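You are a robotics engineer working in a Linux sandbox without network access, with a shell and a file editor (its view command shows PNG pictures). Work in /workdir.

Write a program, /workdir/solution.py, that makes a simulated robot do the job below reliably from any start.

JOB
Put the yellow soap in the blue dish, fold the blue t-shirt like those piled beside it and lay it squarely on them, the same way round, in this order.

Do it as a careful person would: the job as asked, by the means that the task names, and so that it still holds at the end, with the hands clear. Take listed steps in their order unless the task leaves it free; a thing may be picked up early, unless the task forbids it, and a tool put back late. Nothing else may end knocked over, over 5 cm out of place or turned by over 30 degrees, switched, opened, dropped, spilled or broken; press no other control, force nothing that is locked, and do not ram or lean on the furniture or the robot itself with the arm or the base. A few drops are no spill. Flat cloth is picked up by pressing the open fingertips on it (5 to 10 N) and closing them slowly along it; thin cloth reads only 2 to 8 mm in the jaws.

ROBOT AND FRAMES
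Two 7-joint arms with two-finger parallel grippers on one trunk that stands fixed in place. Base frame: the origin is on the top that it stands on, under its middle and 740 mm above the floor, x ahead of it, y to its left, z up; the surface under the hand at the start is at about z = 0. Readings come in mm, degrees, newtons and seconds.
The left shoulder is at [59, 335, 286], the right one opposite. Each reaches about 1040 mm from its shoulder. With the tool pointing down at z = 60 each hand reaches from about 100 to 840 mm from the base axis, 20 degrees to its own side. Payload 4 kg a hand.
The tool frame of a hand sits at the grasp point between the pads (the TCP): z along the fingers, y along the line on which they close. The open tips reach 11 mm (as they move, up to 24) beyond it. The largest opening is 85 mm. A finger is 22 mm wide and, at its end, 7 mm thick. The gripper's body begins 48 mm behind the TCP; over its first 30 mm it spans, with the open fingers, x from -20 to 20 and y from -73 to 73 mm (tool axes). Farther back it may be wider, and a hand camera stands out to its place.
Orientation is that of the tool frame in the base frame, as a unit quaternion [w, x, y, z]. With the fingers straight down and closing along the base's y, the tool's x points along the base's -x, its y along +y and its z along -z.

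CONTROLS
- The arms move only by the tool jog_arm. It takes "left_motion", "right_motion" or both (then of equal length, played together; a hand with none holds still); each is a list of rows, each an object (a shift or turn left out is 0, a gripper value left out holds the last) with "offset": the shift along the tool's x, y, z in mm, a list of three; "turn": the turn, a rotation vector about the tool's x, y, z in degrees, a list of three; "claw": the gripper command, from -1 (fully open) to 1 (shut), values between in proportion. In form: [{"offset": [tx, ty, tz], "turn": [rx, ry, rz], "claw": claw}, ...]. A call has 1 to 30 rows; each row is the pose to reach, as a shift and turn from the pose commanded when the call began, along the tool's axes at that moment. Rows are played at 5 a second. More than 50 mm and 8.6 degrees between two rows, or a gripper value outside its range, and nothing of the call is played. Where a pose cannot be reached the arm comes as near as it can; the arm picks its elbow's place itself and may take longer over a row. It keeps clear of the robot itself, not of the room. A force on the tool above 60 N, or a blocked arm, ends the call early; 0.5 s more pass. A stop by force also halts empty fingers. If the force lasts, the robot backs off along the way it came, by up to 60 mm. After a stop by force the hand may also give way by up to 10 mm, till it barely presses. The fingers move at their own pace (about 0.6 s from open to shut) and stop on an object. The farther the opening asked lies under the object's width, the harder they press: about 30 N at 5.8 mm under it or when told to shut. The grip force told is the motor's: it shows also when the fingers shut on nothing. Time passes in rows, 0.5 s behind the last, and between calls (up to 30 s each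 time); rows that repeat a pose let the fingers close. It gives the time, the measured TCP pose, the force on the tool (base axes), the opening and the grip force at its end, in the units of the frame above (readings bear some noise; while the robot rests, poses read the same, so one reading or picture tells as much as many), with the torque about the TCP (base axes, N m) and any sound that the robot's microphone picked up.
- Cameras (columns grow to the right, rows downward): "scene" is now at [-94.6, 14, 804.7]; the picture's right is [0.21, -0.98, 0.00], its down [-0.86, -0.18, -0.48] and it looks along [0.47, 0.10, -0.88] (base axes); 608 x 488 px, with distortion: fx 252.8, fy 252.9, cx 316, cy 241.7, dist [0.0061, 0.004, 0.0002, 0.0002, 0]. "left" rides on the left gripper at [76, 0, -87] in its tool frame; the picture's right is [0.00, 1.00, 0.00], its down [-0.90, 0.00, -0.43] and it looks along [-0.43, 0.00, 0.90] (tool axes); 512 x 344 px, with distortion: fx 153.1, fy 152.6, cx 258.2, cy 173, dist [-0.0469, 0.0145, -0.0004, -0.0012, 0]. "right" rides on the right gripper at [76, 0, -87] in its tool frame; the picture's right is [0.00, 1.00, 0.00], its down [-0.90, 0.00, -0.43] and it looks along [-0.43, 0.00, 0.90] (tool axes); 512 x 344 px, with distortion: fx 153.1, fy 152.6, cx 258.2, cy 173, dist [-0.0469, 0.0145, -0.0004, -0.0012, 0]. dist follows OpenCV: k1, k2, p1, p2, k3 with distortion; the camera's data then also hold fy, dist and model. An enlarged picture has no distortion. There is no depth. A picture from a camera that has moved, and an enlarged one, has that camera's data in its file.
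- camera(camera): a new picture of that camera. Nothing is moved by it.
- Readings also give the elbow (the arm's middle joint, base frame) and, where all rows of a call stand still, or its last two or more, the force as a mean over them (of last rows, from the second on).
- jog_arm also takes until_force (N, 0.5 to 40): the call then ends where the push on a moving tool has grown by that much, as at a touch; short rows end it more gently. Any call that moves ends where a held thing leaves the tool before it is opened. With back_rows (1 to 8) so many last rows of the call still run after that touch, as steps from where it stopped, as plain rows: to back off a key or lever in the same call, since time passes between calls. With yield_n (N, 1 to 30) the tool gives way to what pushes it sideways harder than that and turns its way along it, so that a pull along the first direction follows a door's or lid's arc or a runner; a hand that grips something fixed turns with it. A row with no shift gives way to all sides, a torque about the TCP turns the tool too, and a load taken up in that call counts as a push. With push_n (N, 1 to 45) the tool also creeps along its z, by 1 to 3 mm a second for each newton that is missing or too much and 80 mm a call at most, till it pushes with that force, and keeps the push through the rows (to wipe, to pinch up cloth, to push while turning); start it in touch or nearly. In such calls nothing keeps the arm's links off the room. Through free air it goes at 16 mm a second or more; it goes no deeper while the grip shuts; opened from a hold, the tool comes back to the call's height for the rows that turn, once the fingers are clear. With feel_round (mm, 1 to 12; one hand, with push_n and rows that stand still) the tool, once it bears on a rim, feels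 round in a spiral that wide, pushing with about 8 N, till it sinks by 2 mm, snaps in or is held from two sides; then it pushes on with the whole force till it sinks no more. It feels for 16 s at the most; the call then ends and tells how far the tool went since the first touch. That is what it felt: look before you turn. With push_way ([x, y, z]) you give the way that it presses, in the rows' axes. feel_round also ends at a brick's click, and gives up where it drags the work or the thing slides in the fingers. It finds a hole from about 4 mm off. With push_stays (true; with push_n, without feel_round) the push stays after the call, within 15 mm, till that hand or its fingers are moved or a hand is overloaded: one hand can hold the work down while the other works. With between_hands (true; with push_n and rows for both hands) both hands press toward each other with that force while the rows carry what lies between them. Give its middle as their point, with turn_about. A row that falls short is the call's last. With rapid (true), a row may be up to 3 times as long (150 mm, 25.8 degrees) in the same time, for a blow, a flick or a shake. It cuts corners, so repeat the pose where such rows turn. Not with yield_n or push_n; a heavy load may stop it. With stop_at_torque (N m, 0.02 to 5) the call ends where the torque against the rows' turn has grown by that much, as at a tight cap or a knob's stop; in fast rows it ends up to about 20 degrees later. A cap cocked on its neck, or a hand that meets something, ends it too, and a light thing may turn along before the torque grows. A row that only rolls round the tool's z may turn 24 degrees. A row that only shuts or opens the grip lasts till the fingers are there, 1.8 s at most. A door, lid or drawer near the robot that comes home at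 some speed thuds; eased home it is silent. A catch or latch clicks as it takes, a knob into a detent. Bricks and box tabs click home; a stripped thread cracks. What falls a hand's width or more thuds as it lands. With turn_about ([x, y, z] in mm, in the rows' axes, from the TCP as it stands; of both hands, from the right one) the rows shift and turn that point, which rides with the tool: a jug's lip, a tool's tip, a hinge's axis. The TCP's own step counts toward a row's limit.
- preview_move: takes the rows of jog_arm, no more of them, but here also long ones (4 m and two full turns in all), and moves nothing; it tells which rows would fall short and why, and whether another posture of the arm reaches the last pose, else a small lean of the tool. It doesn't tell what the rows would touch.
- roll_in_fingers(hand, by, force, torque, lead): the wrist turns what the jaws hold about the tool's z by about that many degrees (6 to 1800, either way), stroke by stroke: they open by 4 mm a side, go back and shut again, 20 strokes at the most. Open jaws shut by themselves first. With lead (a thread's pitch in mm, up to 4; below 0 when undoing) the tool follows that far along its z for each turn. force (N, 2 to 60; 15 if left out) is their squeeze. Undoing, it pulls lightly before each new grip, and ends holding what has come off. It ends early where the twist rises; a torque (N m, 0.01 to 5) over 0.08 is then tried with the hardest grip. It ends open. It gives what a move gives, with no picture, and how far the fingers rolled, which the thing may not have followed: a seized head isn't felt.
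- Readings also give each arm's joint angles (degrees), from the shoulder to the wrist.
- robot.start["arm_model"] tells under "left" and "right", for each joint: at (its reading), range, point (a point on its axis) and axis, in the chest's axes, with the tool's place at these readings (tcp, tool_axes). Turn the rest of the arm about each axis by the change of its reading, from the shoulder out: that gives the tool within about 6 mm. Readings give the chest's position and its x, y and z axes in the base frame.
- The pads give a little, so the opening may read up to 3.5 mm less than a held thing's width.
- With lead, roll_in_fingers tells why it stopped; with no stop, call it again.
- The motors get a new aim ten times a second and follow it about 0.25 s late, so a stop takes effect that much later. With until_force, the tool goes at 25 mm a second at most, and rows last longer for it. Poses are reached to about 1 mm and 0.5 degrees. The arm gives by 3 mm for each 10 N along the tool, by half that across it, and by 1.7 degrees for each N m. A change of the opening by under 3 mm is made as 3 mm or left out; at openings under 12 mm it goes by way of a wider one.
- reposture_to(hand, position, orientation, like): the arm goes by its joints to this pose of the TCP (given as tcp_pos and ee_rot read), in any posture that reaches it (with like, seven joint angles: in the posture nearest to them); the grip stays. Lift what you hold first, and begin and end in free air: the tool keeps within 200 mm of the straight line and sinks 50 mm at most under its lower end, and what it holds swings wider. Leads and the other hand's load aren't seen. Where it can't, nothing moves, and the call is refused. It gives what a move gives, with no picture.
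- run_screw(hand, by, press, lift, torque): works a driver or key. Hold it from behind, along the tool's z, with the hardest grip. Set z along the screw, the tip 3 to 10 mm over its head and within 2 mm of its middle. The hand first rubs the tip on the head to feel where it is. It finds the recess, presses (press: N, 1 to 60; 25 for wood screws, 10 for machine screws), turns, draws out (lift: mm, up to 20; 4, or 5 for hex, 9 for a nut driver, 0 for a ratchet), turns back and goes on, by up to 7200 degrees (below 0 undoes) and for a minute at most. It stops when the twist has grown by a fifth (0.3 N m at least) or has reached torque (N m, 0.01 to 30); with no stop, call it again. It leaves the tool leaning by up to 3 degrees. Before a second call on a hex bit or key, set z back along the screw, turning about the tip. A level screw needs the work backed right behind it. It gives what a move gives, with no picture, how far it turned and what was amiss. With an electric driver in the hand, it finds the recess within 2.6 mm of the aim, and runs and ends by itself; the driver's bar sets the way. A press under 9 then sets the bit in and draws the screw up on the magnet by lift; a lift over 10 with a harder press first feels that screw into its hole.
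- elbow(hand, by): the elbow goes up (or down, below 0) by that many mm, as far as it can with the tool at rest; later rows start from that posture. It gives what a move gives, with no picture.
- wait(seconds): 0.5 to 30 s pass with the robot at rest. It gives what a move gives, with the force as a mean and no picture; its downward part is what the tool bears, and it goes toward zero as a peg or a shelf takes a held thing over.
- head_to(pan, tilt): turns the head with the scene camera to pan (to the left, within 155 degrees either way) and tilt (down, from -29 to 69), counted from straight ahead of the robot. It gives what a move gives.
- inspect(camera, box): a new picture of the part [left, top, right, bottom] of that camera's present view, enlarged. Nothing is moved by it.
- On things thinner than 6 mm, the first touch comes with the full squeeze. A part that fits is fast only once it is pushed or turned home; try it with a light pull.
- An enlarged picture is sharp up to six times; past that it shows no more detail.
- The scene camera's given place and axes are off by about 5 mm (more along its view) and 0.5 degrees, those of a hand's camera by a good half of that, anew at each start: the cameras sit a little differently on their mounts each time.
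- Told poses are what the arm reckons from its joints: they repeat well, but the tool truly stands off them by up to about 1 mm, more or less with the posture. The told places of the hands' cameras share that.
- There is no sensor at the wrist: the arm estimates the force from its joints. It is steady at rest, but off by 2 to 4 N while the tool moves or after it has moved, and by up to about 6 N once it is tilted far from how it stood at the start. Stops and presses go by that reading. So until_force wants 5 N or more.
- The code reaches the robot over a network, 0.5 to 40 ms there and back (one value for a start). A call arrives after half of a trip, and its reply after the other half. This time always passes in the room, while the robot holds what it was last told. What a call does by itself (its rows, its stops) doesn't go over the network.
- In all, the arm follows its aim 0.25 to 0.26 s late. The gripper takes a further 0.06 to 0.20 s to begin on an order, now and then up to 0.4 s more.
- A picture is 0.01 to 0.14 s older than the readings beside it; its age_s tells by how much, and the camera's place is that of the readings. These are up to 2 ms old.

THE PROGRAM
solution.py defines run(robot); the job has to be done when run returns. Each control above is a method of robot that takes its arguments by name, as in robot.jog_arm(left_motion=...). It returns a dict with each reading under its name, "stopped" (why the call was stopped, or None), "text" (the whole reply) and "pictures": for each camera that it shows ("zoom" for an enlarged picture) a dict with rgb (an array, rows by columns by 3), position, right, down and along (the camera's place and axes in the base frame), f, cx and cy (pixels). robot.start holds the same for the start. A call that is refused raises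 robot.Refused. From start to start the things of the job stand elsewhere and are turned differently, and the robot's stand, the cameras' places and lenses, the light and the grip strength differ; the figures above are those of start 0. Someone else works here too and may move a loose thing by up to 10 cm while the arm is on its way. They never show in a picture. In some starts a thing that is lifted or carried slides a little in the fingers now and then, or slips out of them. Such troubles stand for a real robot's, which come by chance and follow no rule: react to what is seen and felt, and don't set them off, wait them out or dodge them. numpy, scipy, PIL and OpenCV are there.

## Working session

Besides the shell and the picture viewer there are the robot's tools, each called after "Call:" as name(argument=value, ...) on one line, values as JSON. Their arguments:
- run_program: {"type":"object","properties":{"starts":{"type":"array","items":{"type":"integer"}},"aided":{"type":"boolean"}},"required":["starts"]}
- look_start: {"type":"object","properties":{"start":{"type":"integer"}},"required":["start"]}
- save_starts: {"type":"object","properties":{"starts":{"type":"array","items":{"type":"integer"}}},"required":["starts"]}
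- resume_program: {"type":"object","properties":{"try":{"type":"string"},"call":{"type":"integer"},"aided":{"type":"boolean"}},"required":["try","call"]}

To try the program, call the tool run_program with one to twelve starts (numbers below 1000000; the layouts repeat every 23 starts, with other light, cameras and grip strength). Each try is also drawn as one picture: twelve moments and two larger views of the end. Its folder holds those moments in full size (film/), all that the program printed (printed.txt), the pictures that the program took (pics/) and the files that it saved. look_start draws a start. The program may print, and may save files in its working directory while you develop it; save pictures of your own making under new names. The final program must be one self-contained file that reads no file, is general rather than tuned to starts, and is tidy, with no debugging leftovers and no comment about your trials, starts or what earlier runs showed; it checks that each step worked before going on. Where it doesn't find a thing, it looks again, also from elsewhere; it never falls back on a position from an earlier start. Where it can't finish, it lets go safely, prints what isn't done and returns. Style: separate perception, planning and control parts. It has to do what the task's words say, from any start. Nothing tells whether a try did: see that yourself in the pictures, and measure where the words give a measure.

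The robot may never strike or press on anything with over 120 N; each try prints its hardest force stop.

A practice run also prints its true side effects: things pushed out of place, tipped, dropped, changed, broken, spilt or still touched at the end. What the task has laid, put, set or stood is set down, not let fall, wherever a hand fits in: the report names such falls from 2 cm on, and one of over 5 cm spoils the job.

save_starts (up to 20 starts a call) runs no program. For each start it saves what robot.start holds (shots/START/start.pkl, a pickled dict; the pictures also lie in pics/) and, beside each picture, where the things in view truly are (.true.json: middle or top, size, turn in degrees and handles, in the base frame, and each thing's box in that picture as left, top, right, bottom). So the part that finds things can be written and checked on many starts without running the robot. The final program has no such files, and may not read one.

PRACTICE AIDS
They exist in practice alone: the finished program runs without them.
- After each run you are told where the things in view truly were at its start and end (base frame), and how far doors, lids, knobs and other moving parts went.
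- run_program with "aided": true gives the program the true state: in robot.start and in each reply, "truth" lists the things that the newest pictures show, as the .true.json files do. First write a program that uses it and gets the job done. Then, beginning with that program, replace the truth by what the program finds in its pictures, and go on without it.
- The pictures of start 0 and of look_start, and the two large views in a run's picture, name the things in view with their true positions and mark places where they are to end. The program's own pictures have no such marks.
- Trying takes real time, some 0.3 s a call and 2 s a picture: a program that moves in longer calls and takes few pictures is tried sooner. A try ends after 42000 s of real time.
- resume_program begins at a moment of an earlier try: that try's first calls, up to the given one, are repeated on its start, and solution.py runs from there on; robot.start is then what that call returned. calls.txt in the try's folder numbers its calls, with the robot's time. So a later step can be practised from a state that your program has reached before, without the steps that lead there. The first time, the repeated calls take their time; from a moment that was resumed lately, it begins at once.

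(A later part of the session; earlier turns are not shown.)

Call:
run_program(starts=[0,2,5,7,8,10,11,12,13,14,16,17], aided=true)

```text
start 0: the program ran to its end; ended at 334 s after 115 calls; force stops 0; side effects: none; picture: runs/022_start0/film.png
truly, at the start (base frame, mm): yellow soap middle [492.0, 411.0, 15.0], turned 65.0 degrees; stain soap dish top [495.0, 570.0, 4.0], turned 90.0 degrees; blue t-shirt middle [301.0, 69.0, 2.0], its own corners (two of the hem, then the upper outer ends) [[547.0, 269.0, 2.0], [573.0, -94.0, 3.0], [193.0, -213.0, 3.0], [155.0, 334.0, 3.0]], the middle of its top edge [78.0, 54.0, 2.0], 100% lying open; blue dish middle [495.0, 570.0, 11.0], turned 90.0 degrees; folded red t-shirt middle [199.0, 526.0, 31.0], turned 95.0 degrees; folded white t-shirt middle [197.0, 531.0, 10.0], turned 92.0 degrees
truly, at the end (base frame, mm): yellow soap middle [495.0, 571.0, 19.0], turned -180.0 degrees; stain soap dish top [495.0, 570.0, 4.0], turned 90.0 degrees; blue t-shirt middle [211.0, 528.0, 57.0], its own corners (two of the hem, then the upper outer ends) [[103.0, 489.0, 51.0], [120.0, 586.0, 47.0], [155.0, 486.0, 69.0], [168.0, 563.0, 49.0]], the middle of its top edge [79.0, 526.0, 43.0], 26% lying open; blue dish middle [495.0, 570.0, 11.0], turned 90.0 degrees; folded red t-shirt middle [199.0, 526.0, 31.0], turned 95.0 degrees; folded white t-shirt middle [197.0, 531.0, 10.0], turned 92.0 degrees

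start 2: the program ran to its end; ended at 319 s after 111 calls; force stops 0; side effects: none; picture: runs/022_start2/film.png
truly, at the start (base frame, mm): yellow soap middle [479.0, 376.0, 15.0], turned 100.0 degrees; stain soap dish top [495.0, 570.0, 4.0], turned 90.0 degrees; blue t-shirt middle [301.0, 69.0, 2.0], its own corners (two of the hem, then the upper outer ends) [[547.0, 269.0, 2.0], [573.0, -94.0, 3.0], [193.0, -213.0, 3.0], [155.0, 334.0, 3.0]], the middle of its top edge [78.0, 54.0, 2.0], 100% lying open; blue dish middle [495.0, 570.0, 11.0], turned 90.0 degrees; folded red t-shirt middle [266.0, 541.0, 31.0], turned 76.0 degrees; folded white t-shirt middle [270.0, 552.0, 10.0], turned 73.0 degrees
truly, at the end (base frame, mm): yellow soap middle [495.0, 568.0, 19.0], turned -180.0 degrees; stain soap dish top [495.0, 570.0, 4.0], turned 90.0 degrees; blue t-shirt middle [277.0, 540.0, 55.0], its own corners (two of the hem, then the upper outer ends) [[153.0, 515.0, 56.0], [183.0, 621.0, 48.0], [224.0, 511.0, 63.0], [262.0, 604.0, 53.0]], the middle of its top edge [158.0, 573.0, 43.0], 27% lying open; folded red t-shirt middle [266.0, 541.0, 31.0], turned 76.0 degrees; folded white t-shirt middle [270.0, 552.0, 10.0], turned 73.0 degrees; blue dish middle [495.0, 570.0, 11.0], turned 90.0 degrees

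start 5: the program ran to its end; ended at 326 s after 115 calls; force stops 0; side effects: none; picture: runs/022_start5/film.png
truly, at the start (base frame, mm): yellow soap middle [496.0, 413.0, 15.0], turned 75.0 degrees; stain soap dish top [495.0, 570.0, 4.0], turned 90.0 degrees; blue t-shirt middle [301.0, 69.0, 2.0], its own corners (two of the hem, then the upper outer ends) [[547.0, 270.0, 2.0], [573.0, -94.0, 3.0], [194.0, -213.0, 3.0], [155.0, 334.0, 3.0]], the middle of its top edge [78.0, 54.0, 2.0], 100% lying open; folded red t-shirt middle [248.0, 542.0, 31.0], turned 122.0 degrees; blue dish middle [495.0, 570.0, 11.0], turned 90.0 degrees; folded white t-shirt middle [246.0, 550.0, 10.0], turned 119.0 degrees
truly, at the end (base frame, mm): yellow soap middle [495.0, 569.0, 19.0], turned -180.0 degrees; stain soap dish top [495.0, 570.0, 4.0], turned 90.0 degrees; blue t-shirt middle [265.0, 547.0, 56.0], its own corners (two of the hem, then the upper outer ends) [[208.0, 429.0, 51.0], [161.0, 533.0, 47.0], [242.0, 485.0, 63.0], [200.0, 568.0, 54.0]], the middle of its top edge [169.0, 465.0, 43.0], 27% lying open; folded red t-shirt middle [248.0, 542.0, 31.0], turned 122.0 degrees; blue dish middle [495.0, 570.0, 11.0], turned 90.0 degrees; folded white t-shirt middle [246.0, 550.0, 10.0], turned 119.0 degrees

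start 7: the program ran to its end; ended at 313 s after 115 calls; force stops 0; side effects: none; picture: runs/022_start7/film.png
truly, at the start (base frame, mm): yellow soap middle [417.0, 294.0, 15.0], turned 83.0 degrees; stain soap dish top [495.0, 470.0, 4.0], turned 90.0 degrees; blue t-shirt middle [301.0, -31.0, 2.0], its own corners (two of the hem, then the upper outer ends) [[547.0, 169.0, 2.0], [573.0, -194.0, 3.0], [193.0, -313.0, 3.0], [155.0, 234.0, 3.0]], the middle of its top edge [78.0, -46.0, 2.0], 100% lying open; blue dish middle [495.0, 470.0, 11.0], turned 90.0 degrees; folded red t-shirt middle [263.0, 469.0, 31.0], turned 83.0 degrees; folded white t-shirt middle [266.0, 483.0, 10.0], turned 81.0 degrees
truly, at the end (base frame, mm): yellow soap middle [495.0, 469.0, 19.0], turned 180.0 degrees; stain soap dish top [495.0, 470.0, 4.0], turned 90.0 degrees; blue t-shirt middle [277.0, 468.0, 56.0], its own corners (two of the hem, then the upper outer ends) [[174.0, 420.0, 43.0], [190.0, 529.0, 47.0], [221.0, 422.0, 54.0], [239.0, 518.0, 62.0]], the middle of its top edge [148.0, 485.0, 43.0], 27% lying open; folded red t-shirt middle [263.0, 469.0, 31.0], turned 83.0 degrees; blue dish middle [495.0, 470.0, 11.0], turned 90.0 degrees; folded white t-shirt middle [266.0, 483.0, 10.0], turned 81.0 degrees

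start 8: the program ran to its end; ended at 322 s after 113 calls; force stops 0; side effects: none; picture: runs/022_start8/film.png
truly, at the start (base frame, mm): yellow soap middle [451.0, 337.0, 15.0], turned 118.0 degrees; stain soap dish top [495.0, 570.0, 4.0], turned 90.0 degrees; blue t-shirt middle [301.0, 69.0, 2.0], its own corners (two of the hem, then the upper outer ends) [[547.0, 269.0, 2.0], [573.0, -94.0, 3.0], [193.0, -213.0, 3.0], [155.0, 334.0, 3.0]], the middle of its top edge [78.0, 54.0, 2.0], 100% lying open; folded red t-shirt middle [261.0, 531.0, 31.0], turned 104.0 degrees; blue dish middle [495.0, 570.0, 11.0], turned 90.0 degrees; folded white t-shirt middle [259.0, 533.0, 10.0], turned 101.0 degrees
truly, at the end (base frame, mm): yellow soap middle [498.0, 569.0, 19.0], turned -179.0 degrees; stain soap dish top [496.0, 570.0, 4.0], turned 90.0 degrees; blue t-shirt middle [282.0, 539.0, 60.0], its own corners (two of the hem, then the upper outer ends) [[205.0, 465.0, 47.0], [197.0, 568.0, 43.0], [242.0, 471.0, 74.0], [250.0, 601.0, 57.0]], the middle of its top edge [150.0, 511.0, 45.0], 24% lying open; folded red t-shirt middle [261.0, 531.0, 31.0], turned 104.0 degrees; folded white t-shirt middle [259.0, 533.0, 10.0], turned 101.0 degrees; blue dish middle [496.0, 570.0, 11.0], turned 90.0 degrees

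start 10: the program ran to its end; ended at 327 s after 114 calls; force stops 0; side effects: none; picture: runs/022_start10/film.png
truly, at the start (base frame, mm): yellow soap middle [436.0, 415.0, 15.0], turned 83.0 degrees; stain soap dish top [495.0, 570.0, 4.0], turned 90.0 degrees; blue t-shirt middle [301.0, 69.0, 2.0], its own corners (two of the hem, then the upper outer ends) [[547.0, 270.0, 2.0], [573.0, -94.0, 3.0], [194.0, -213.0, 3.0], [155.0, 334.0, 3.0]], the middle of its top edge [78.0, 54.0, 2.0], 100% lying open; blue dish middle [495.0, 570.0, 11.0], turned 90.0 degrees; folded red t-shirt middle [210.0, 531.0, 31.0], turned 91.0 degrees; folded white t-shirt middle [212.0, 539.0, 10.0], turned 88.0 degrees
truly, at the end (base frame, mm): yellow soap middle [501.0, 569.0, 19.0], turned 180.0 degrees; stain soap dish top [498.0, 570.0, 4.0], turned 90.0 degrees; blue t-shirt middle [222.0, 535.0, 56.0], its own corners (two of the hem, then the upper outer ends) [[110.0, 470.0, 57.0], [145.0, 614.0, 46.0], [167.0, 507.0, 60.0], [188.0, 562.0, 46.0]], the middle of its top edge [93.0, 528.0, 43.0], 29% lying open; blue dish middle [498.0, 570.0, 11.0], turned 90.0 degrees; folded red t-shirt middle [210.0, 531.0, 31.0], turned 91.0 degrees; folded white t-shirt middle [212.0, 539.0, 10.0], turned 88.0 degrees

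start 11: the program ran to its end; ended at 342 s after 138 calls; force stops 0; side effects: none; picture: runs/022_start11/film.png
truly, at the start (base frame, mm): yellow soap middle [480.0, 402.0, 15.0], turned 113.0 degrees; stain soap dish top [495.0, 570.0, 4.0], turned 90.0 degrees; blue t-shirt middle [301.0, 69.0, 2.0], its own corners (two of the hem, then the upper outer ends) [[547.0, 269.0, 2.0], [573.0, -94.0, 3.0], [193.0, -213.0, 3.0], [155.0, 334.0, 3.0]], the middle of its top edge [78.0, 54.0, 2.0], 100% lying open; folded red t-shirt middle [252.0, 528.0, 31.0], turned 95.0 degrees; folded white t-shirt middle [250.0, 533.0, 10.0], turned 92.0 degrees; blue dish middle [495.0, 570.0, 11.0], turned 90.0 degrees
truly, at the end (base frame, mm): yellow soap middle [497.0, 569.0, 19.0], turned 180.0 degrees; stain soap dish top [496.0, 570.0, 4.0], turned 90.0 degrees; blue t-shirt middle [260.0, 524.0, 56.0], its own corners (two of the hem, then the upper outer ends) [[167.0, 469.0, 46.0], [172.0, 568.0, 45.0], [198.0, 484.0, 70.0], [216.0, 543.0, 47.0]], the middle of its top edge [132.0, 506.0, 39.0], 28% lying open; folded red t-shirt middle [252.0, 528.0, 31.0], turned 95.0 degrees; folded white t-shirt middle [250.0, 533.0, 10.0], turned 92.0 degrees; blue dish middle [496.0, 570.0, 11.0], turned 90.0 degrees

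start 12: the program ran to its end; ended at 313 s after 113 calls; force stops 0; side effects: none; picture: runs/022_start12/film.png
truly, at the start (base frame, mm): yellow soap middle [507.0, 430.0, 15.0], turned 118.0 degrees; stain soap dish top [495.0, 570.0, 4.0], turned 90.0 degrees; blue t-shirt middle [301.0, 69.0, 2.0], its own corners (two of the hem, then the upper outer ends) [[547.0, 269.0, 2.0], [573.0, -94.0, 3.0], [193.0, -213.0, 3.0], [155.0, 334.0, 3.0]], the middle of its top edge [78.0, 54.0, 2.0], 100% lying open; blue dish middle [495.0, 570.0, 11.0], turned 90.0 degrees; folded red t-shirt middle [243.0, 542.0, 31.0], turned 67.0 degrees; folded white t-shirt middle [248.0, 545.0, 10.0], turned 65.0 degrees
truly, at the end (base frame, mm): yellow soap middle [491.0, 571.0, 19.0], turned 180.0 degrees; stain soap dish top [493.0, 570.0, 4.0], turned 90.0 degrees; blue t-shirt middle [249.0, 534.0, 55.0], its own corners (two of the hem, then the upper outer ends) [[97.0, 497.0, 49.0], [175.0, 626.0, 46.0], [189.0, 517.0, 59.0], [223.0, 582.0, 47.0]], the middle of its top edge [146.0, 600.0, 43.0], 29% lying open; folded red t-shirt middle [243.0, 542.0, 31.0], turned 67.0 degrees; blue dish middle [493.0, 570.0, 11.0], turned 90.0 degrees; folded white t-shirt middle [248.0, 545.0, 10.0], turned 65.0 degrees

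start 13: the program ran to its end; ended at 310 s after 112 calls; force stops 0; side effects: none; picture: runs/022_start13/film.png
truly, at the start (base frame, mm): yellow soap middle [497.0, 340.0, 15.0], turned 123.0 degrees; stain soap dish top [495.0, 570.0, 4.0], turned 90.0 degrees; blue t-shirt middle [301.0, 69.0, 2.0], its own corners (two of the hem, then the upper outer ends) [[547.0, 270.0, 2.0], [573.0, -94.0, 3.0], [194.0, -213.0, 3.0], [155.0, 334.0, 3.0]], the middle of its top edge [78.0, 54.0, 2.0], 100% lying open; blue dish middle [495.0, 570.0, 11.0], turned 90.0 degrees; folded red t-shirt middle [252.0, 561.0, 31.0], turned 60.0 degrees; folded white t-shirt middle [258.0, 563.0, 10.0], turned 57.0 degrees
truly, at the end (base frame, mm): yellow soap middle [488.0, 572.0, 19.0], turned -180.0 degrees; stain soap dish top [491.0, 570.0, 4.0], turned 89.0 degrees; blue t-shirt middle [254.0, 549.0, 55.0], its own corners (two of the hem, then the upper outer ends) [[128.0, 542.0, 49.0], [201.0, 639.0, 46.0], [193.0, 536.0, 70.0], [225.0, 603.0, 49.0]], the middle of its top edge [155.0, 627.0, 43.0], 29% lying open; folded red t-shirt middle [252.0, 561.0, 31.0], turned 60.0 degrees; blue dish middle [491.0, 570.0, 11.0], turned 89.0 degrees; folded white t-shirt middle [258.0, 563.0, 10.0], turned 57.0 degrees

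start 14: the program ran to its end; ended at 322 s after 113 calls; force stops 0; side effects: none; picture: runs/022_start14/film.png
truly, at the start (base frame, mm): yellow soap middle [470.0, 434.0, 15.0], turned 75.0 degrees; stain soap dish top [495.0, 570.0, 4.0], turned 90.0 degrees; blue t-shirt middle [301.0, 69.0, 2.0], its own corners (two of the hem, then the upper outer ends) [[547.0, 269.0, 2.0], [573.0, -94.0, 3.0], [193.0, -213.0, 3.0], [155.0, 334.0, 3.0]], the middle of its top edge [78.0, 54.0, 2.0], 100% lying open; blue dish middle [495.0, 570.0, 11.0], turned 90.0 degrees; folded red t-shirt middle [220.0, 522.0, 31.0], turned 105.0 degrees; folded white t-shirt middle [217.0, 524.0, 10.0], turned 102.0 degrees
truly, at the end (base frame, mm): yellow soap middle [494.0, 573.0, 19.0], turned 180.0 degrees; stain soap dish top [495.0, 570.0, 4.0], turned 90.0 degrees; blue t-shirt middle [231.0, 524.0, 56.0], its own corners (two of the hem, then the upper outer ends) [[140.0, 444.0, 48.0], [129.0, 558.0, 46.0], [186.0, 474.0, 58.0], [176.0, 548.0, 53.0]], the middle of its top edge [109.0, 489.0, 43.0], 27% lying open; folded red t-shirt middle [220.0, 522.0, 31.0], turned 105.0 degrees; blue dish middle [495.0, 570.0, 11.0], turned 90.0 degrees; folded white t-shirt middle [217.0, 524.0, 10.0], turned 102.0 degrees

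start 16: the program ran to its end; ended at 325 s after 116 calls; force stops 0; side effects: none; picture: runs/022_start16/film.png
truly, at the start (base frame, mm): yellow soap middle [478.0, 393.0, 15.0], turned 86.0 degrees; stain soap dish top [495.0, 570.0, 4.0], turned 90.0 degrees; blue t-shirt middle [301.0, 69.0, 2.0], its own corners (two of the hem, then the upper outer ends) [[547.0, 269.0, 2.0], [573.0, -94.0, 3.0], [193.0, -213.0, 3.0], [155.0, 334.0, 3.0]], the middle of its top edge [78.0, 54.0, 2.0], 100% lying open; blue dish middle [495.0, 570.0, 11.0], turned 90.0 degrees; folded red t-shirt middle [227.0, 518.0, 31.0], turned 84.0 degrees; folded white t-shirt middle [230.0, 531.0, 10.0], turned 81.0 degrees
truly, at the end (base frame, mm): yellow soap middle [487.0, 569.0, 19.0], turned 179.0 degrees; stain soap dish top [491.0, 570.0, 4.0], turned 89.0 degrees; blue t-shirt middle [233.0, 508.0, 56.0], its own corners (two of the hem, then the upper outer ends) [[109.0, 457.0, 45.0], [164.0, 581.0, 46.0], [179.0, 497.0, 56.0], [192.0, 527.0, 47.0]], the middle of its top edge [104.0, 513.0, 40.0], 29% lying open; folded red t-shirt middle [227.0, 518.0, 31.0], turned 84.0 degrees; blue dish middle [491.0, 570.0, 11.0], turned 89.0 degrees; folded white t-shirt middle [230.0, 531.0, 10.0], turned 81.0 degrees

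start 17: the program ran to its end; ended at 317 s after 113 calls; force stops 0; side effects: none; picture: runs/022_start17/film.png
truly, at the start (base frame, mm): yellow soap middle [522.0, 422.0, 15.0], turned 103.0 degrees; stain soap dish top [495.0, 570.0, 4.0], turned 90.0 degrees; blue t-shirt middle [301.0, 69.0, 2.0], its own corners (two of the hem, then the upper outer ends) [[547.0, 269.0, 2.0], [573.0, -94.0, 3.0], [193.0, -213.0, 3.0], [155.0, 334.0, 3.0]], the middle of its top edge [78.0, 54.0, 2.0], 100% lying open; blue dish middle [495.0, 570.0, 11.0], turned 90.0 degrees; folded red t-shirt middle [247.0, 552.0, 31.0], turned 113.0 degrees; folded white t-shirt middle [244.0, 558.0, 10.0], turned 111.0 degrees
truly, at the end (base frame, mm): yellow soap middle [498.0, 569.0, 19.0], turned 180.0 degrees; stain soap dish top [496.0, 570.0, 4.0], turned 90.0 degrees; blue t-shirt middle [256.0, 557.0, 55.0], its own corners (two of the hem, then the upper outer ends) [[180.0, 450.0, 47.0], [134.0, 567.0, 46.0], [236.0, 484.0, 61.0], [201.0, 600.0, 55.0]], the middle of its top edge [139.0, 498.0, 42.0], 27% lying open; folded red t-shirt middle [247.0, 552.0, 31.0], turned 113.0 degrees; blue dish middle [496.0, 570.0, 11.0], turned 90.0 degrees; folded white t-shirt middle [244.0, 558.0, 10.0], turned 111.0 degrees
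```

```bash
cd /workdir; S="0 2 5 7 8 10 11 12 13 14 16 17"; for s in $S; do echo "$s: $(grep -E 'SWING|FAULT|Traceback' runs/022_start$s/log.txt | tr '\n' ' ') $(cat runs/022_start$s/printed.txt)"; done; cat dev/chk2.py; python dev/chk2.py 022 $S; python dev/cl.py 022 4 380 170 -1 $S
```

```text
0: SWING 0.13 neck shift -1.0  
2: SWING 0.31 neck shift -2.4  
5: SWING -0.9 neck shift 7.0  
7: SWING -0.05 neck shift 0.4  
8: SWING -1.12 neck shift 8.7  
10: SWING 0.89 neck shift -6.9  
11: SWING -2.53 neck shift 19.6  
12: SWING -0.46 neck shift 3.6  
13: SWING 1.53 neck shift -11.9  
14: SWING -0.81 neck shift 6.3  
16: SWING -0.56 neck shift 4.4  
17: SWING -0.14 neck shift 1.1  
"""chk2.py RUN starts: find_fault on the saved pictures (works for unaided runs too)"""
import sys, glob, json, pickle
sys.path.insert(0,'/workdir/dev')
exec(open('/workdir/src/a_geometry.py').read()+open('/workdir/src/b_perception.py').read()+open('/workdir/dev/extra.py').read())
r=lambda x: np.round(x).astype(int).tolist()
def load(f):
    p=json.load(open(f[:-3]+'json')); p['rgb']=cv2.imread(f)[:,:,::-1].copy(); return p
def last_views(run,s):
    fs=[f for f in sorted(glob.glob(f'/workdir/runs/{run}_start{s}/pics/*.png')) if f.endswith(('left.png','right.png')) and '/000_' not in f]
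    shirt=find_cloth(TopView(load(fs[-1]),[],57))
    for f in fs[::-1][1:]:
        pile=find_pile(TopView(load(f),[],31))
        if pile and pile.patch.whole: return shirt,pile
if __name__=='__main__':
  for s in sys.argv[2:]:
    shirt,pile=last_views(sys.argv[1],s); b=fit_packet(shirt.patch,pile.box.yaw); o=shirt.patch.outline
    E=pile.box.extents(pile.patch.outline); low,high=pile.box.extents(o)-E
    print(s,'pile',r(E[1]-E[0]),'low',r(low),'high',r(high),'size',r(high-low),'fit',r([b.length,b.width]),r([b.length-pile.box.length,b.width-pile.box.width]),'yaw',r(b.yaw-pile.box.yaw),'stick',r(b.outside(o[b.local(o)[:,0]>-b.length/2]).max()),find_fault(shirt,pile))
0 pile [233, 215] low [-10, 3] high [11, 3] size [22, 0] fit [243, 205] [13, -4] yaw -2 stick 3 None
2 pile [236, 213] low [-4, -4] high [6, 7] size [10, 11] fit [237, 210] [4, 2] yaw -2 stick 10 None
5 pile [235, 216] low [-7, -11] high [18, -7] size [25, 4] fit [239, 209] [6, -2] yaw 6 stick 7 None
7 pile [233, 212] low [-4, -2] high [16, 1] size [21, 3] fit [241, 206] [11, -2] yaw -1 stick 7 None
8 pile [239, 218] low [3, 13] high [13, -5] size [11, -19] fit [245, 189] [10, -23] yaw 0 stick 6 None
10 pile [235, 214] low [-11, -5] high [16, 20] size [27, 25] fit [251, 223] [19, 13] yaw 2 stick 11 None
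11 pile [237, 216] low [-9, -10] high [5, -3] size [13, 8] fit [238, 213] [4, 2] yaw 3 stick 7 None
12 pile [238, 216] low [-14, -16] high [11, 10] size [25, 26] fit [245, 227] [10, 16] yaw -1 stick 9 None
13 pile [232, 210] low [-8, -21] high [7, 1] size [14, 21] fit [234, 217] [5, 11] yaw -3 stick 12 None
14 pile [233, 212] low [-4, -2] high [10, 3] size [14, 4] fit [235, 206] [5, -2] yaw 2 stick 6 None
16 pile [240, 217] low [-8, -21] high [3, 0] size [11, 21] fit [242, 226] [6, 14] yaw 1 stick 6 None
17 pile [239, 217] low [-10, 3] high [7, -7] size [16, -10] fit [241, 199] [7, -13] yaw 3 stick 3 None
```

View /workdir/dev/m.png

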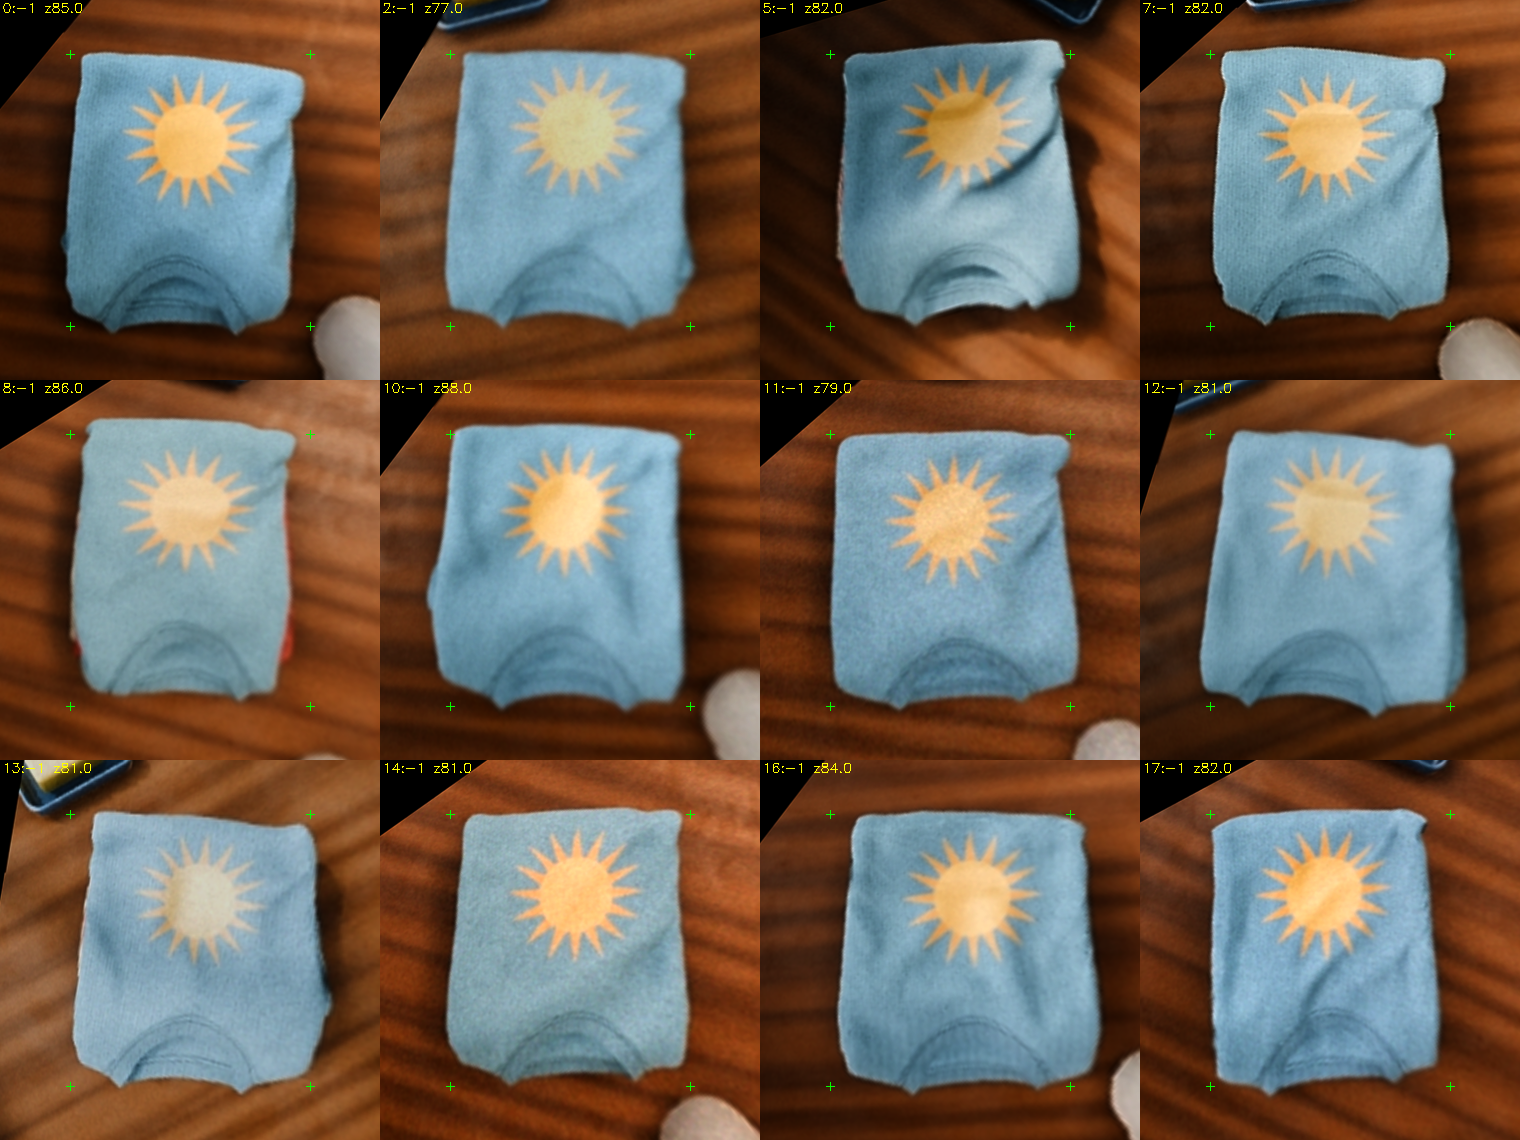

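```bash
cd /workdir; S="0 2 5 7 8 10 11 12 13 14 16 17"; head -30 dev/hemv.py; head -30 dev/sq.py; head -30 dev/sym.py; head -30 dev/res.py
```

```text
"""hemv.py RUN:start...: the picture after the hem fold in the frame of the strip before it, with the strip's outline"""
import sys; sys.path.insert(0,'/workdir/dev')
from cl import *
ims=[]; size,r=300,150
for a in sys.argv[1:]:
    run,s=a.split(':'); d=f'/workdir/runs/{run}_start{s}/'
    E=pickle.load(open(d+'cloth3.pkl','rb')); T=find_cloth(TopView(E['picture'],E['balls'],6)); st=fit_box(T.patch,4)
    D=pickle.load(open(d+'cloth4.pkl','rb')); S=find_cloth(TopView(D['picture'],D['balls'],12)); b=fit_packet(S.patch,0)
    c=st.point(st.local(b.origin)[0],0)
    im,px=crop(D['picture'],c,st.yaw,14,r,size/2/r); im=cv2.resize(im,(size,size))
    g=im.astype(np.float32); m=np.percentile(g[size//3:2*size//3,size//3:2*size//3,1],70); im=np.clip(255*(g/m*0.8)**2,0,255).astype(np.uint8)
    for q in T.patch.outline[::5]: cv2.circle(im,px(np.r_[q,0]+50*st.along),0,(0,255,0),-1)
    n0,n1=(st.local(np.array(X['truth']['blue t-shirt']['neck'])) for X in (E,D)); h0,h1=(st.local(np.array(X['truth']['blue t-shirt']['own_corners'][:2])).mean(0) for X in (E,D))
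    print(a,'neck moved',np.round(n1-n0),'hem moved',round(h1[1]-h0[1]),'packet v',round(st.local(b.origin)[1]),'dyaw',round(b.yaw-st.yaw,1),'strip yaw',round(st.yaw,1))
    cv2.putText(im,a,(2,12),0,.45,(255,255,0)); ims.append(im)
while len(ims)%6: ims.append(ims[0]*0)
cv2.imwrite('/workdir/dev/m.png',np.vstack([np.hstack(ims[i:i+6]) for i in range(0,len(ims),6)])[:,:,::-1])
"""sq.py RUN starts: the packet on the pile in each sighting from the sixth on"""
import sys, glob, pickle
sys.path.insert(0,'/workdir/dev')
from chk2 import *
for s in sys.argv[2:]:
    d=f'/workdir/runs/{sys.argv[1]}_start{s}'; fs=sorted(glob.glob(d+'/cloth*.pkl'),key=lambda f:int(f.split('cloth')[-1][:-4])); out=[]
    for f in fs[5:]:
        D=pickle.load(open(f,'rb')); pi=D['truth']['folded red t-shirt']; t=D['truth']['blue t-shirt']; P=Box(flat(pi['centre']),pi['yaw']-90,233,210,41)
        S=find_cloth(TopView(D['picture'],D['balls'],57)); b=fit_packet(S.patch,P.yaw); E=P.extents(S.patch.outline)
        out.append(f"{r(P.local(b.origin))} {b.yaw-P.yaw:.0f}d {b.length:.0f}x{b.width:.0f} z{t['top_z']:.0f} c{r(P.local(np.array(t['centre'])))} n{r(P.local(np.array(t['neck'])))}".replace(', ',','))
    print(s,*out,f"ext {r([-E[0,0]-122,E[1,0]-122,-E[0,1]-107.5,E[1,1]-107.5])}",sep=' | ')
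    print('     ',*[l.strip() for l in open(d+'/log.txt') if l.startswith(('TURN','FAULT','Trace'))][1:])
"""sym.py RUN starts: widths of the strip and where the neck sits in it, and in the packet"""
import sys, pickle, glob
exec(open('/workdir/src/a_geometry.py').read()+open('/workdir/src/b_perception.py').read())
r=lambda x: np.round(x).astype(int).tolist()
for s in sys.argv[2:]:
    fs=sorted(glob.glob(f'/workdir/runs/{sys.argv[1]}_start{s}/cloth*.pkl'),key=lambda f:int(f.split('cloth')[-1][:-4])); out=[]
    for k,nm in ((2,'strip'),(3,'hem'),(4,'turned')):
        D=pickle.load(open(fs[k],'rb')); S=find_cloth(TopView(D['picture'],D['balls'],D['height'])); b=fit_box(S.patch,4) if k==2 else fit_packet(S.patch,0); L=b.local(S.patch.outline); t=D['truth']['blue t-shirt']
        def w(u):
            m=np.abs(L[:,0]-u)<12; return r([L[m,1].min(),L[m,1].max()])
        us=(-0.35,0,0.42) if k==2 else (-0.35,0.35)
        out.append(f"{nm} y{b.yaw:.0f} {b.length:.0f} "+''.join(str(w(u*b.length)).replace(' ','') for u in us)+f" neck {b.local(np.array(t['neck']))[1]:.0f} hem {r(b.local(np.array(t['own_corners'][:2]))[:,1])}")
    print(s,*out,sep=' | ')
import sys, pickle, glob
exec(open('/workdir/src/a_geometry.py').read()+open('/workdir/src/b_perception.py').read())
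r=lambda x: np.round(x).astype(int).tolist()
for s in sys.argv[2:]:
    fs=sorted(glob.glob(f'/workdir/runs/{sys.argv[1]}_start{s}/cloth*.pkl'),key=lambda f:int(f.split('cloth')[-1][:-4]))
    if not fs: continue
    D=pickle.load(open(fs[-1],'rb')); pi=D['truth']['folded red t-shirt']; t=D['truth']['blue t-shirt']; F=Frame(flat(pi['centre']),pi['yaw']-90)
    c=np.array(t['corners']); L=F.local(c); e=[c[1]-c[0],c[2]-c[1]]; k=int(abs(unit(e[1])@F.along)>abs(unit(e[0])@F.along))
    print(s,'size',r(np.linalg.norm(e[k][:2])),r(np.linalg.norm(e[1-k][:2])),'yaw',r(wrap(azimuth(e[k])-F.yaw,180)),'over near/far/right/left',r([-L[:,0].min()-122,L[:,0].max()-122,-L[:,1].min()-107.5,L[:,1].max()-107.5]),'top',t['top_z'],
      'hem',[r([*F.local(np.array(q)),q[2]]) for q in t['own_corners'][:2]],'neck',[r([*F.local(np.array(v)),v[2]]) for k,v in t.items() if 'top_edge' in k or 'middle' in k or 'neck' in k])
print(t)
```

```bash
cd /workdir; S="0 2 5 7 8 10 11 12 13 14 16 17"; python dev/hemv.py $(for s in $S; do echo 022:$s; done); echo; python dev/sq.py 022 $S; echo;  python dev/sym.py 022 $S; echo; python dev/res.py 022 $S
```

```text
022:0 neck moved [52. -6.] hem moved -7 packet v 0 dyaw -0.6 strip yaw 3.3
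022:2 neck moved [51. -4.] hem moved -3 packet v 0 dyaw 0.8 strip yaw 2.7
022:5 neck moved [48.  3.] hem moved 10 packet v 7 dyaw -1.8 strip yaw 5.3
022:7 neck moved [51.  0.] hem moved -2 packet v 0 dyaw 0.7 strip yaw 5.1
022:8 neck moved [45.  8.] hem moved 10 packet v 7 dyaw 0.2 strip yaw 3.5
022:10 neck moved [49. -9.] hem moved -10 packet v -4 dyaw 2.1 strip yaw 3.0
022:11 neck moved [50. 18.] hem moved 19 packet v 16 dyaw -2.4 strip yaw 2.3
022:12 neck moved [57.  5.] hem moved 3 packet v 4 dyaw -0.7 strip yaw 3.4
022:13 neck moved [ 52. -13.] hem moved -22 packet v -9 dyaw 0.7 strip yaw 1.5
022:14 neck moved [52.  3.] hem moved 4 packet v 5 dyaw -0.4 strip yaw 3.4
022:16 neck moved [48.  3.] hem moved 2 packet v 4 dyaw 0.6 strip yaw 3.0
022:17 neck moved [50.  0.] hem moved 2 packet v 1 dyaw -0.9 strip yaw 4.1

0 | [2,6] -4d 243x205 z85 c[12,1] n[-120,10] | ext [7, 7, -1, 8]
     
2 | [5,1] -2d 237x210 z77 c[11,2] n[-113,5] | ext [-1, 3, 4, 5]
     
5 | [11,-5] 5d 239x209 z82 c[17,-5] n[-108,-23] | ext [1, 14, 10, -6]
     
7 | [8,2] -1d 241x206 z82 c[14,1] n[-116,2] | ext [-2, 12, 0, 0]
     
8 | [12,9] -2d 245x189 z86 c[22,3] n[-113,7] | ext [-7, 14, -13, 0]
     
10 | [9,10] -0d 251x223 z88 c[12,4] n[-117,-1] | ext [6, 14, -4, 26]
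     
11 | [4,0] 1d 238x213 z79 c[8,-5] n[-121,-11] | ext [1, 3, 7, 0]
     
12 | [3,-4] -2d 245x227 z81 c[9,-5] n[-112,15] | ext [13, 8, 16, 11]
     
13 | [1,-10] -5d 234x217 z81 c[8,-9] n[-117,9] | ext [4, 2, 19, -2]
     
14 | [7,3] 0d 235x206 z81 c[11,-1] n[-116,-3] | ext [-4, 5, -2, 4]
     
16 | [2,-16] 1d 242x226 z84 c[7,-9] n[-122,-18] | ext [4, 3, 28, -6]
     
17 | [4,7] 2d 241x199 z82 c[10,1] n[-121,-8] | ext [6, 4, -9, 0]
     

0 | strip y3 486 [-96,102][-99,97][-97,98] neck 4 hem [21, -22] | hem y3 242 [-96,98][-102,101] neck -3 hem [12, -30] | turned y-5 240 [-100,103][-97,91] neck 0 hem [-14, 19]
2 | strip y3 485 [-102,103][-103,101][-97,98] neck 13 hem [23, -24] | hem y4 241 [-96,99][-102,102] neck 10 hem [25, -29] | turned y-4 239 [-102,103][-100,95] neck -7 hem [-24, 31]
5 | strip y5 481 [-99,100][-101,98][-96,100] neck 12 hem [23, -24] | hem y4 232 [-96,98][-101,100] neck 4 hem [21, -24] | turned y-4 236 [-100,101][-99,95] neck -6 hem [-23, 21]
7 | strip y5 495 [-106,104][-103,103][-104,101] neck 1 hem [28, -20] | hem y6 242 [-104,103][-105,107] neck 3 hem [29, -24] | turned y-3 239 [-103,104][-101,101] neck -3 hem [-28, 21]
8 | strip y3 487 [-91,90][-93,94][-95,88] neck 1 hem [-4, -23] | hem y4 237 [-91,89][-97,95] neck 3 hem [14, -34] | turned y-4 238 [-95,96][-91,90] neck -11 hem [-21, 21]
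10 | strip y3 485 [-105,104][-103,103][-102,97] neck 7 hem [22, -26] | hem y5 238 [-101,100][-105,105] neck 7 hem [25, -33] | turned y-4 239 [-102,104][-100,98] neck -8 hem [-27, 29]
11 | strip y2 486 [-102,105][-104,102][-101,100] neck -1 hem [26, -27] | hem y-0 237 [-101,103][-106,106] neck -4 hem [27, -33] | turned y-5 236 [-103,104][-100,96] neck -0 hem [-31, 20]
12 | strip y3 489 [-104,106][-103,102][-103,102] neck -8 hem [28, -25] | hem y3 246 [-101,100][-103,104] neck -9 hem [27, -29] | turned y-4 247 [-104,104][-99,95] neck -1 hem [-37, 15]
13 | strip y2 487 [-100,102][-101,100][-98,98] neck -0 hem [21, -19] | hem y2 241 [-98,100][-103,100] neck -4 hem [20, -42] | turned y-4 240 [-100,100][-99,98] neck 0 hem [-22, 31]
14 | strip y3 487 [-102,105][-102,100][-98,98] neck 9 hem [19, -26] | hem y3 239 [-99,103][-103,103] neck 6 hem [19, -29] | turned y-4 238 [-102,100][-102,96] neck -6 hem [-16, 22]
16 | strip y3 486 [-106,106][-105,104][-100,100] neck 6 hem [25, -26] | hem y4 239 [-102,105][-107,106] neck 6 hem [32, -36] | turned y-5 237 [-103,105][-103,97] neck -7 hem [-33, 26]
17 | strip y4 487 [-96,100][-99,96][-98,98] neck 4 hem [27, -29] | hem y3 245 [-100,97][-98,97] neck 2 hem [27, -30] | turned y-4 245 [-96,97][-94,92] neck -7 hem [-31, 19]

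0 size 211 188 yaw -3 over near/far/right/left [-9, -7, -11, -4] top 85.0 hem [[-99, -28, 51], [-73, 67, 47]] neck [[-120, 10, 43]]
2 size 223 179 yaw 1 over near/far/right/left [-13, -3, -17, 1] top 77.0 hem [[-103, -53, 56], [-100, 58, 48]] neck [[-113, 5, 43]]
5 size 217 194 yaw 5 over near/far/right/left [-13, 1, 4, -20] top 82.0 hem [[-94, -75, 51], [-79, 38, 47]] neck [[-108, -23, 43]]
7 size 211 189 yaw 2 over near/far/right/left [-16, -2, -6, -10] top 82.0 hem [[-82, -59, 43], [-80, 51, 47]] neck [[-116, 2, 43]]
8 size 226 163 yaw -4 over near/far/right/left [-9, -2, -16, -21] top 86.0 hem [[-70, -50, 47], [-53, 51, 43]] neck [[-113, 7, 45]]
10 size 229 199 yaw 1 over near/far/right/left [-6, -9, -14, -3] top 88.0 hem [[-101, -59, 57], [-64, 84, 46]] neck [[-117, -1, 43]]
11 size 219 209 yaw 7 over near/far/right/left [-8, -7, 8, -14] top 79.0 hem [[-90, -51, 46], [-76, 47, 45]] neck [[-121, -11, 39]]
12 size 215 185 yaw 4 over near/far/right/left [-14, -4, 9, 1] top 81.0 hem [[-117, -98, 49], [-95, 51, 46]] neck [[-112, 15, 43]]
13 size 218 185 yaw 2 over near/far/right/left [-11, -4, -1, -4] top 81.0 hem [[-98, -78, 49], [-83, 42, 46]] neck [[-117, 9, 43]]
14 size 225 197 yaw 0 over near/far/right/left [-15, -4, -11, -7] top 81.0 hem [[-97, -55, 48], [-79, 58, 46]] neck [[-116, -3, 43]]
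16 size 215 194 yaw 4 over near/far/right/left [-10, -13, 14, -11] top 84.0 hem [[-111, -73, 45], [-69, 56, 46]] neck [[-122, -18, 40]]
17 size 219 198 yaw 4 over near/far/right/left [-8, -8, -6, -11] top 82.0 hem [[-102, -68, 47], [-98, 58, 46]] neck [[-121, -8, 42]]
{'name': 'blue t-shirt', 'centre': [256.0, 557.0, 55.0], 'corners': [[104.0, 596.0, 51.0], [190.0, 418.0, 51.0], [385.0, 518.0, 54.0], [309.0, 677.0, 60.0]], 'top_z': 82.0, 'own_corners': [[180.0, 450.0, 47.0], [134.0, 567.0, 46.0], [236.0, 484.0, 61.0], [201.0, 600.0, 55.0]], 'lies_open': 0.27, 'neck': [139.0, 498.0, 42.0]}
```

```bash
cd /workdir; for s in 0 2 5 7 8 10 11 12 13 14 16 17; do echo $s $(grep "SEEN blue" runs/022_start$s/log.txt | sed -E "s/.*'top_z': ([0-9]+).*/\1/"); done; cat dev/o_v5.py | head -40; cat dev/land.py dev/skew.py dev/cl.py; ls runs/022_start8 runs/022_start8/film
```

```text
0 7 34 37 34 35 85
2 7 24 31 32 31 77
5 7 37 38 35 35 82
7 7 26 34 39 39 82
8 7 35 32 39 41 86
10 7 33 31 34 34 88
11 7 32 28 35 37 79
12 7 22 25 39 39 81
13 7 31 32 40 40 81
14 7 35 35 36 35 81
16 7 21 28 34 35 84
17 7 18 24 35 34 82
V = {}
_carry = Rig.carry
def carry(self, paths):
    n = len(paths['left'])
    def part(a, b): _carry(self, {h: p[a:b] for h, p in paths.items()})
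    if n != 20: return _carry(self, paths)
    for k, (a, b) in enumerate(((0, 12), (12, 20))):
        part(a, b); sample(self, f'l{k:02d}', V['job'].pile)
Rig.carry = carry
_init = Job.__init__
def init(self, robot): _init(self, robot); V['job'] = self
Job.__init__ = init
TABLE = {0: 'A', 1: 'B', 2: 'A', 3: 'B', 6: 'A', 8: 'B', 9: 'A', 10: 'B', 11: 'A', 13: 'B', 14: 'A', 19: 'B'}
_run = run
def run(robot):
    k = which(robot); v = TABLE.get(k, 'A')
    globals().update(dict(A=dict(CREASE_ALLOWANCE=1.0, HEM_TAPER=10.0), B=dict(CREASE_ALLOWANCE=3.0, HEM_TAPER=17.0))[v])
    log(k, v)
    try: _run(Spy(robot))
    except Exception: log(traceback.format_exc())
"""land.py RUN...: landing errors against the pile's yaw, with the planned lean/pitch of the hands"""
import sys, glob, pickle, os
sys.path.insert(0,'/workdir/dev')
from chk2 import *
exec(open('/workdir/src/c_arms.py').read()+open('/workdir/src/d_plans.py').read())
rows=[]
for run in sys.argv[1:]:
  for d in glob.glob(f'/workdir/runs/{run}_start*'):
    s=int(d.split('start')[-1]); fs=sorted(glob.glob(d+'/cloth*.pkl'),key=lambda f:int(f.split('cloth')[-1][:-4]))
    if len(fs)<6: continue
    D=pickle.load(open(fs[5],'rb')); pi=D['truth']['folded red t-shirt']; t=D['truth']['blue t-shirt']; P=Box(flat(pi['centre']),pi['yaw']-90,233,210,41)
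    S=find_cloth(TopView(D['picture'],D['balls'],57)); b=fit_packet(S.patch,P.yaw)
    E=pickle.load(open(fs[4],'rb')); T=find_cloth(TopView(E['picture'],E['balls'],12)); pk=fit_packet(T.patch,0)
    st=pickle.load(open(f'/workdir/shots/{s%23}/start.pkl','rb')); arms={h:Arm(st,h) for h in HANDS}; lp=[]
    for h in HANDS:
        c=plan_lay(arms,h,pk,T.patch.outline,P).carry
        for k in (12,16,19):
            f=c[k].rotation.apply(UP); lp.append(f"{math.degrees(math.asin(f@P.across)):.0f}/{math.degrees(math.atan2(-f@P.along,-f[2])):.0f}")
    rows.append((P.yaw,f"{run}_{s:<2} pile {r(P.origin[:2])} yaw {P.yaw:3.0f} | off {r(P.local(b.origin))} dyaw {b.yaw-P.yaw:3.0f} LW {b.length:.0f} {b.width:.0f} z {t['top_z']:.0f} neck {r(P.local(np.array(t['neck'])))} | neck on table {pk.local(np.array(E['truth']['blue t-shirt']['neck']))[1]:.0f} W {pk.width:.0f} z {E['truth']['blue t-shirt']['top_z']:.0f} | R {' '.join(lp[3:])}"))
for _,l in sorted(rows): print(l)
import sys, pickle, glob
exec(''.join(open(f'/workdir/src/{f}.py').read() for f in ('a_geometry','b_perception','c_arms','d_plans')))
r=lambda x: np.round(x).astype(int).tolist()
out=[]
for run in sys.argv[1:]:
  for s in range(12):
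    fs=sorted(glob.glob(f'/workdir/runs/{run}_start{s}/cloth*.pkl'),key=lambda f:int(f.split('cloth')[-1][:-4]))
    if len(fs)<6: continue
    D=pickle.load(open(fs[-1],'rb')); pi=D['truth']['folded red t-shirt']; t=D['truth']['blue t-shirt']; F=Box(flat(pi['centre']),pi['yaw']-90,230,205,41)
    if np.linalg.norm(np.array(t['centre'][:2])-pi['centre'][:2])>100: continue
    P=[pickle.load(open(f,'rb')) for f in fs]; P=[p for p in P if np.linalg.norm(p['box'][0][:2]-pi['centre'][:2])>150][-1]
    patch=cloth_patch(TopView(P['picture'],P['balls'],P['height'])); packet=fit_packet(patch,0); pt=P['truth']['blue t-shirt']
    st=pickle.load(open(f'/workdir/shots/{s}/start.pkl','rb')); arms={h:Arm(st,h) for h in HANDS}
    txt=''
    for h in HANDS:
        p=plan_lay(arms,h,packet,patch.outline,F)
        for q in (p.carry[8],p.carry[12],p.carry[-1]):
            z=q.rotation.apply(UP); txt+=f" {round(math.degrees(math.asin(z@F.across))):3d}/{round(math.degrees(math.atan2(-z@F.along,-z[2]))):3d}"
        txt+=' |'
    hem=np.mean([F.local(np.array(q)) for q in t['own_corners'][:2]],axis=0); hem0=np.mean([packet.local(np.array(q)) for q in pt['own_corners'][:2]],axis=0)
    out.append((F.yaw,f"{run}/{s:2d} pile {r(F.origin[:2])} {round(F.yaw):3d} neck {r(F.local(np.array(t['neck'])))} hem {r(hem)} before: neck {r(packet.local(np.array(pt['neck'])))} hem {r(hem0)} L{round(packet.length)} W{round(packet.width)} lean/pitch {txt}"))
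for _,l in sorted(out): print(l)
"""cl.py RUN cols scale which(1-based, or -1 last) starts... : top views of the cloth sightings"""
import sys, pickle, glob, os
sys.path.insert(0,'/workdir/dev')
exec(open('/workdir/src/a_geometry.py').read()+open('/workdir/src/b_perception.py').read()+open('/workdir/dev/extra.py').read())
from ortho import project
def crop(p,c,yaw,z,r,s):
    F=Frame(flat(c),yaw); U,W=np.meshgrid(np.arange(r,-r,-1/s),np.arange(r,-r,-1/s),indexing='ij')
    uv=np.nan_to_num(project(p,F.origin+U[...,None]*F.along+W[...,None]*F.across+z*UP),nan=-9).astype(np.float32)
    im=cv2.remap(p['rgb'],uv[...,0],uv[...,1],cv2.INTER_CUBIC)
    return im,lambda P:tuple(int(round((r-a)*s)) for a in F.local(P)[::-1])
if __name__=='__main__':
    run,cols,size,r=sys.argv[1],int(sys.argv[2]),int(sys.argv[3]),float(sys.argv[4]); ims=[]
    for s in sys.argv[6:]:
        fs=sorted(glob.glob(f'/workdir/runs/{run}_start{s}/cloth*.pkl'),key=lambda f:int(f.split('cloth')[-1][:-4]))
        for k in map(int,sys.argv[5].split(',')):
            if not fs or k>len(fs): continue
            D=pickle.load(open(fs[k-1 if k>0 else k],'rb')); pi=D['truth']['folded red t-shirt']; c=D['box'][0]; yaw=0
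            on=np.linalg.norm(c[:2]-pi['centre'][:2])<120
            if on: c,yaw=pi['centre'],pi['yaw']-90
            im,px=crop(D['picture'],c,yaw,D['height'],r,size/2/r); im=cv2.resize(im,(size,size))
            g=im.astype(np.float32); m=np.percentile(g[size//3:2*size//3,size//3:2*size//3,1],70); im=np.clip(255*(g/m*0.8)**1.6,0,255).astype(np.uint8)
            if on:
                for q in Box(flat(c),yaw,244,215).corners(): cv2.drawMarker(im,px(q),(0,255,0),cv2.MARKER_CROSS,9)
            t=D['truth']['blue t-shirt']
            cv2.putText(im,f"{s}:{k} z{t.get('top_z','')}",(2,12),0,.45,(255,255,0)); ims.append(im)
    while len(ims)%cols: ims.append(ims[0]*0)
    cv2.imwrite('/workdir/dev/m.png',np.vstack([np.hstack(ims[i:i+cols]) for i in range(0,len(ims),cols)])[:,:,::-1])
runs/022_start8:
calls.txt
cloth1.pkl
cloth2.pkl
cloth3.pkl
cloth4.pkl
cloth5.pkl
cloth6.pkl
film
film.png
log.txt
pics
printed.txt
solution.py

runs/022_start8/film:
00_0s.png
01_21s.png
02_50s.png
03_76s.png
04_95s.png
05_115s.png
06_140s.png
07_168s.png
08_189s.png
09_231s.png
10_278s.png
11_322s.png
```

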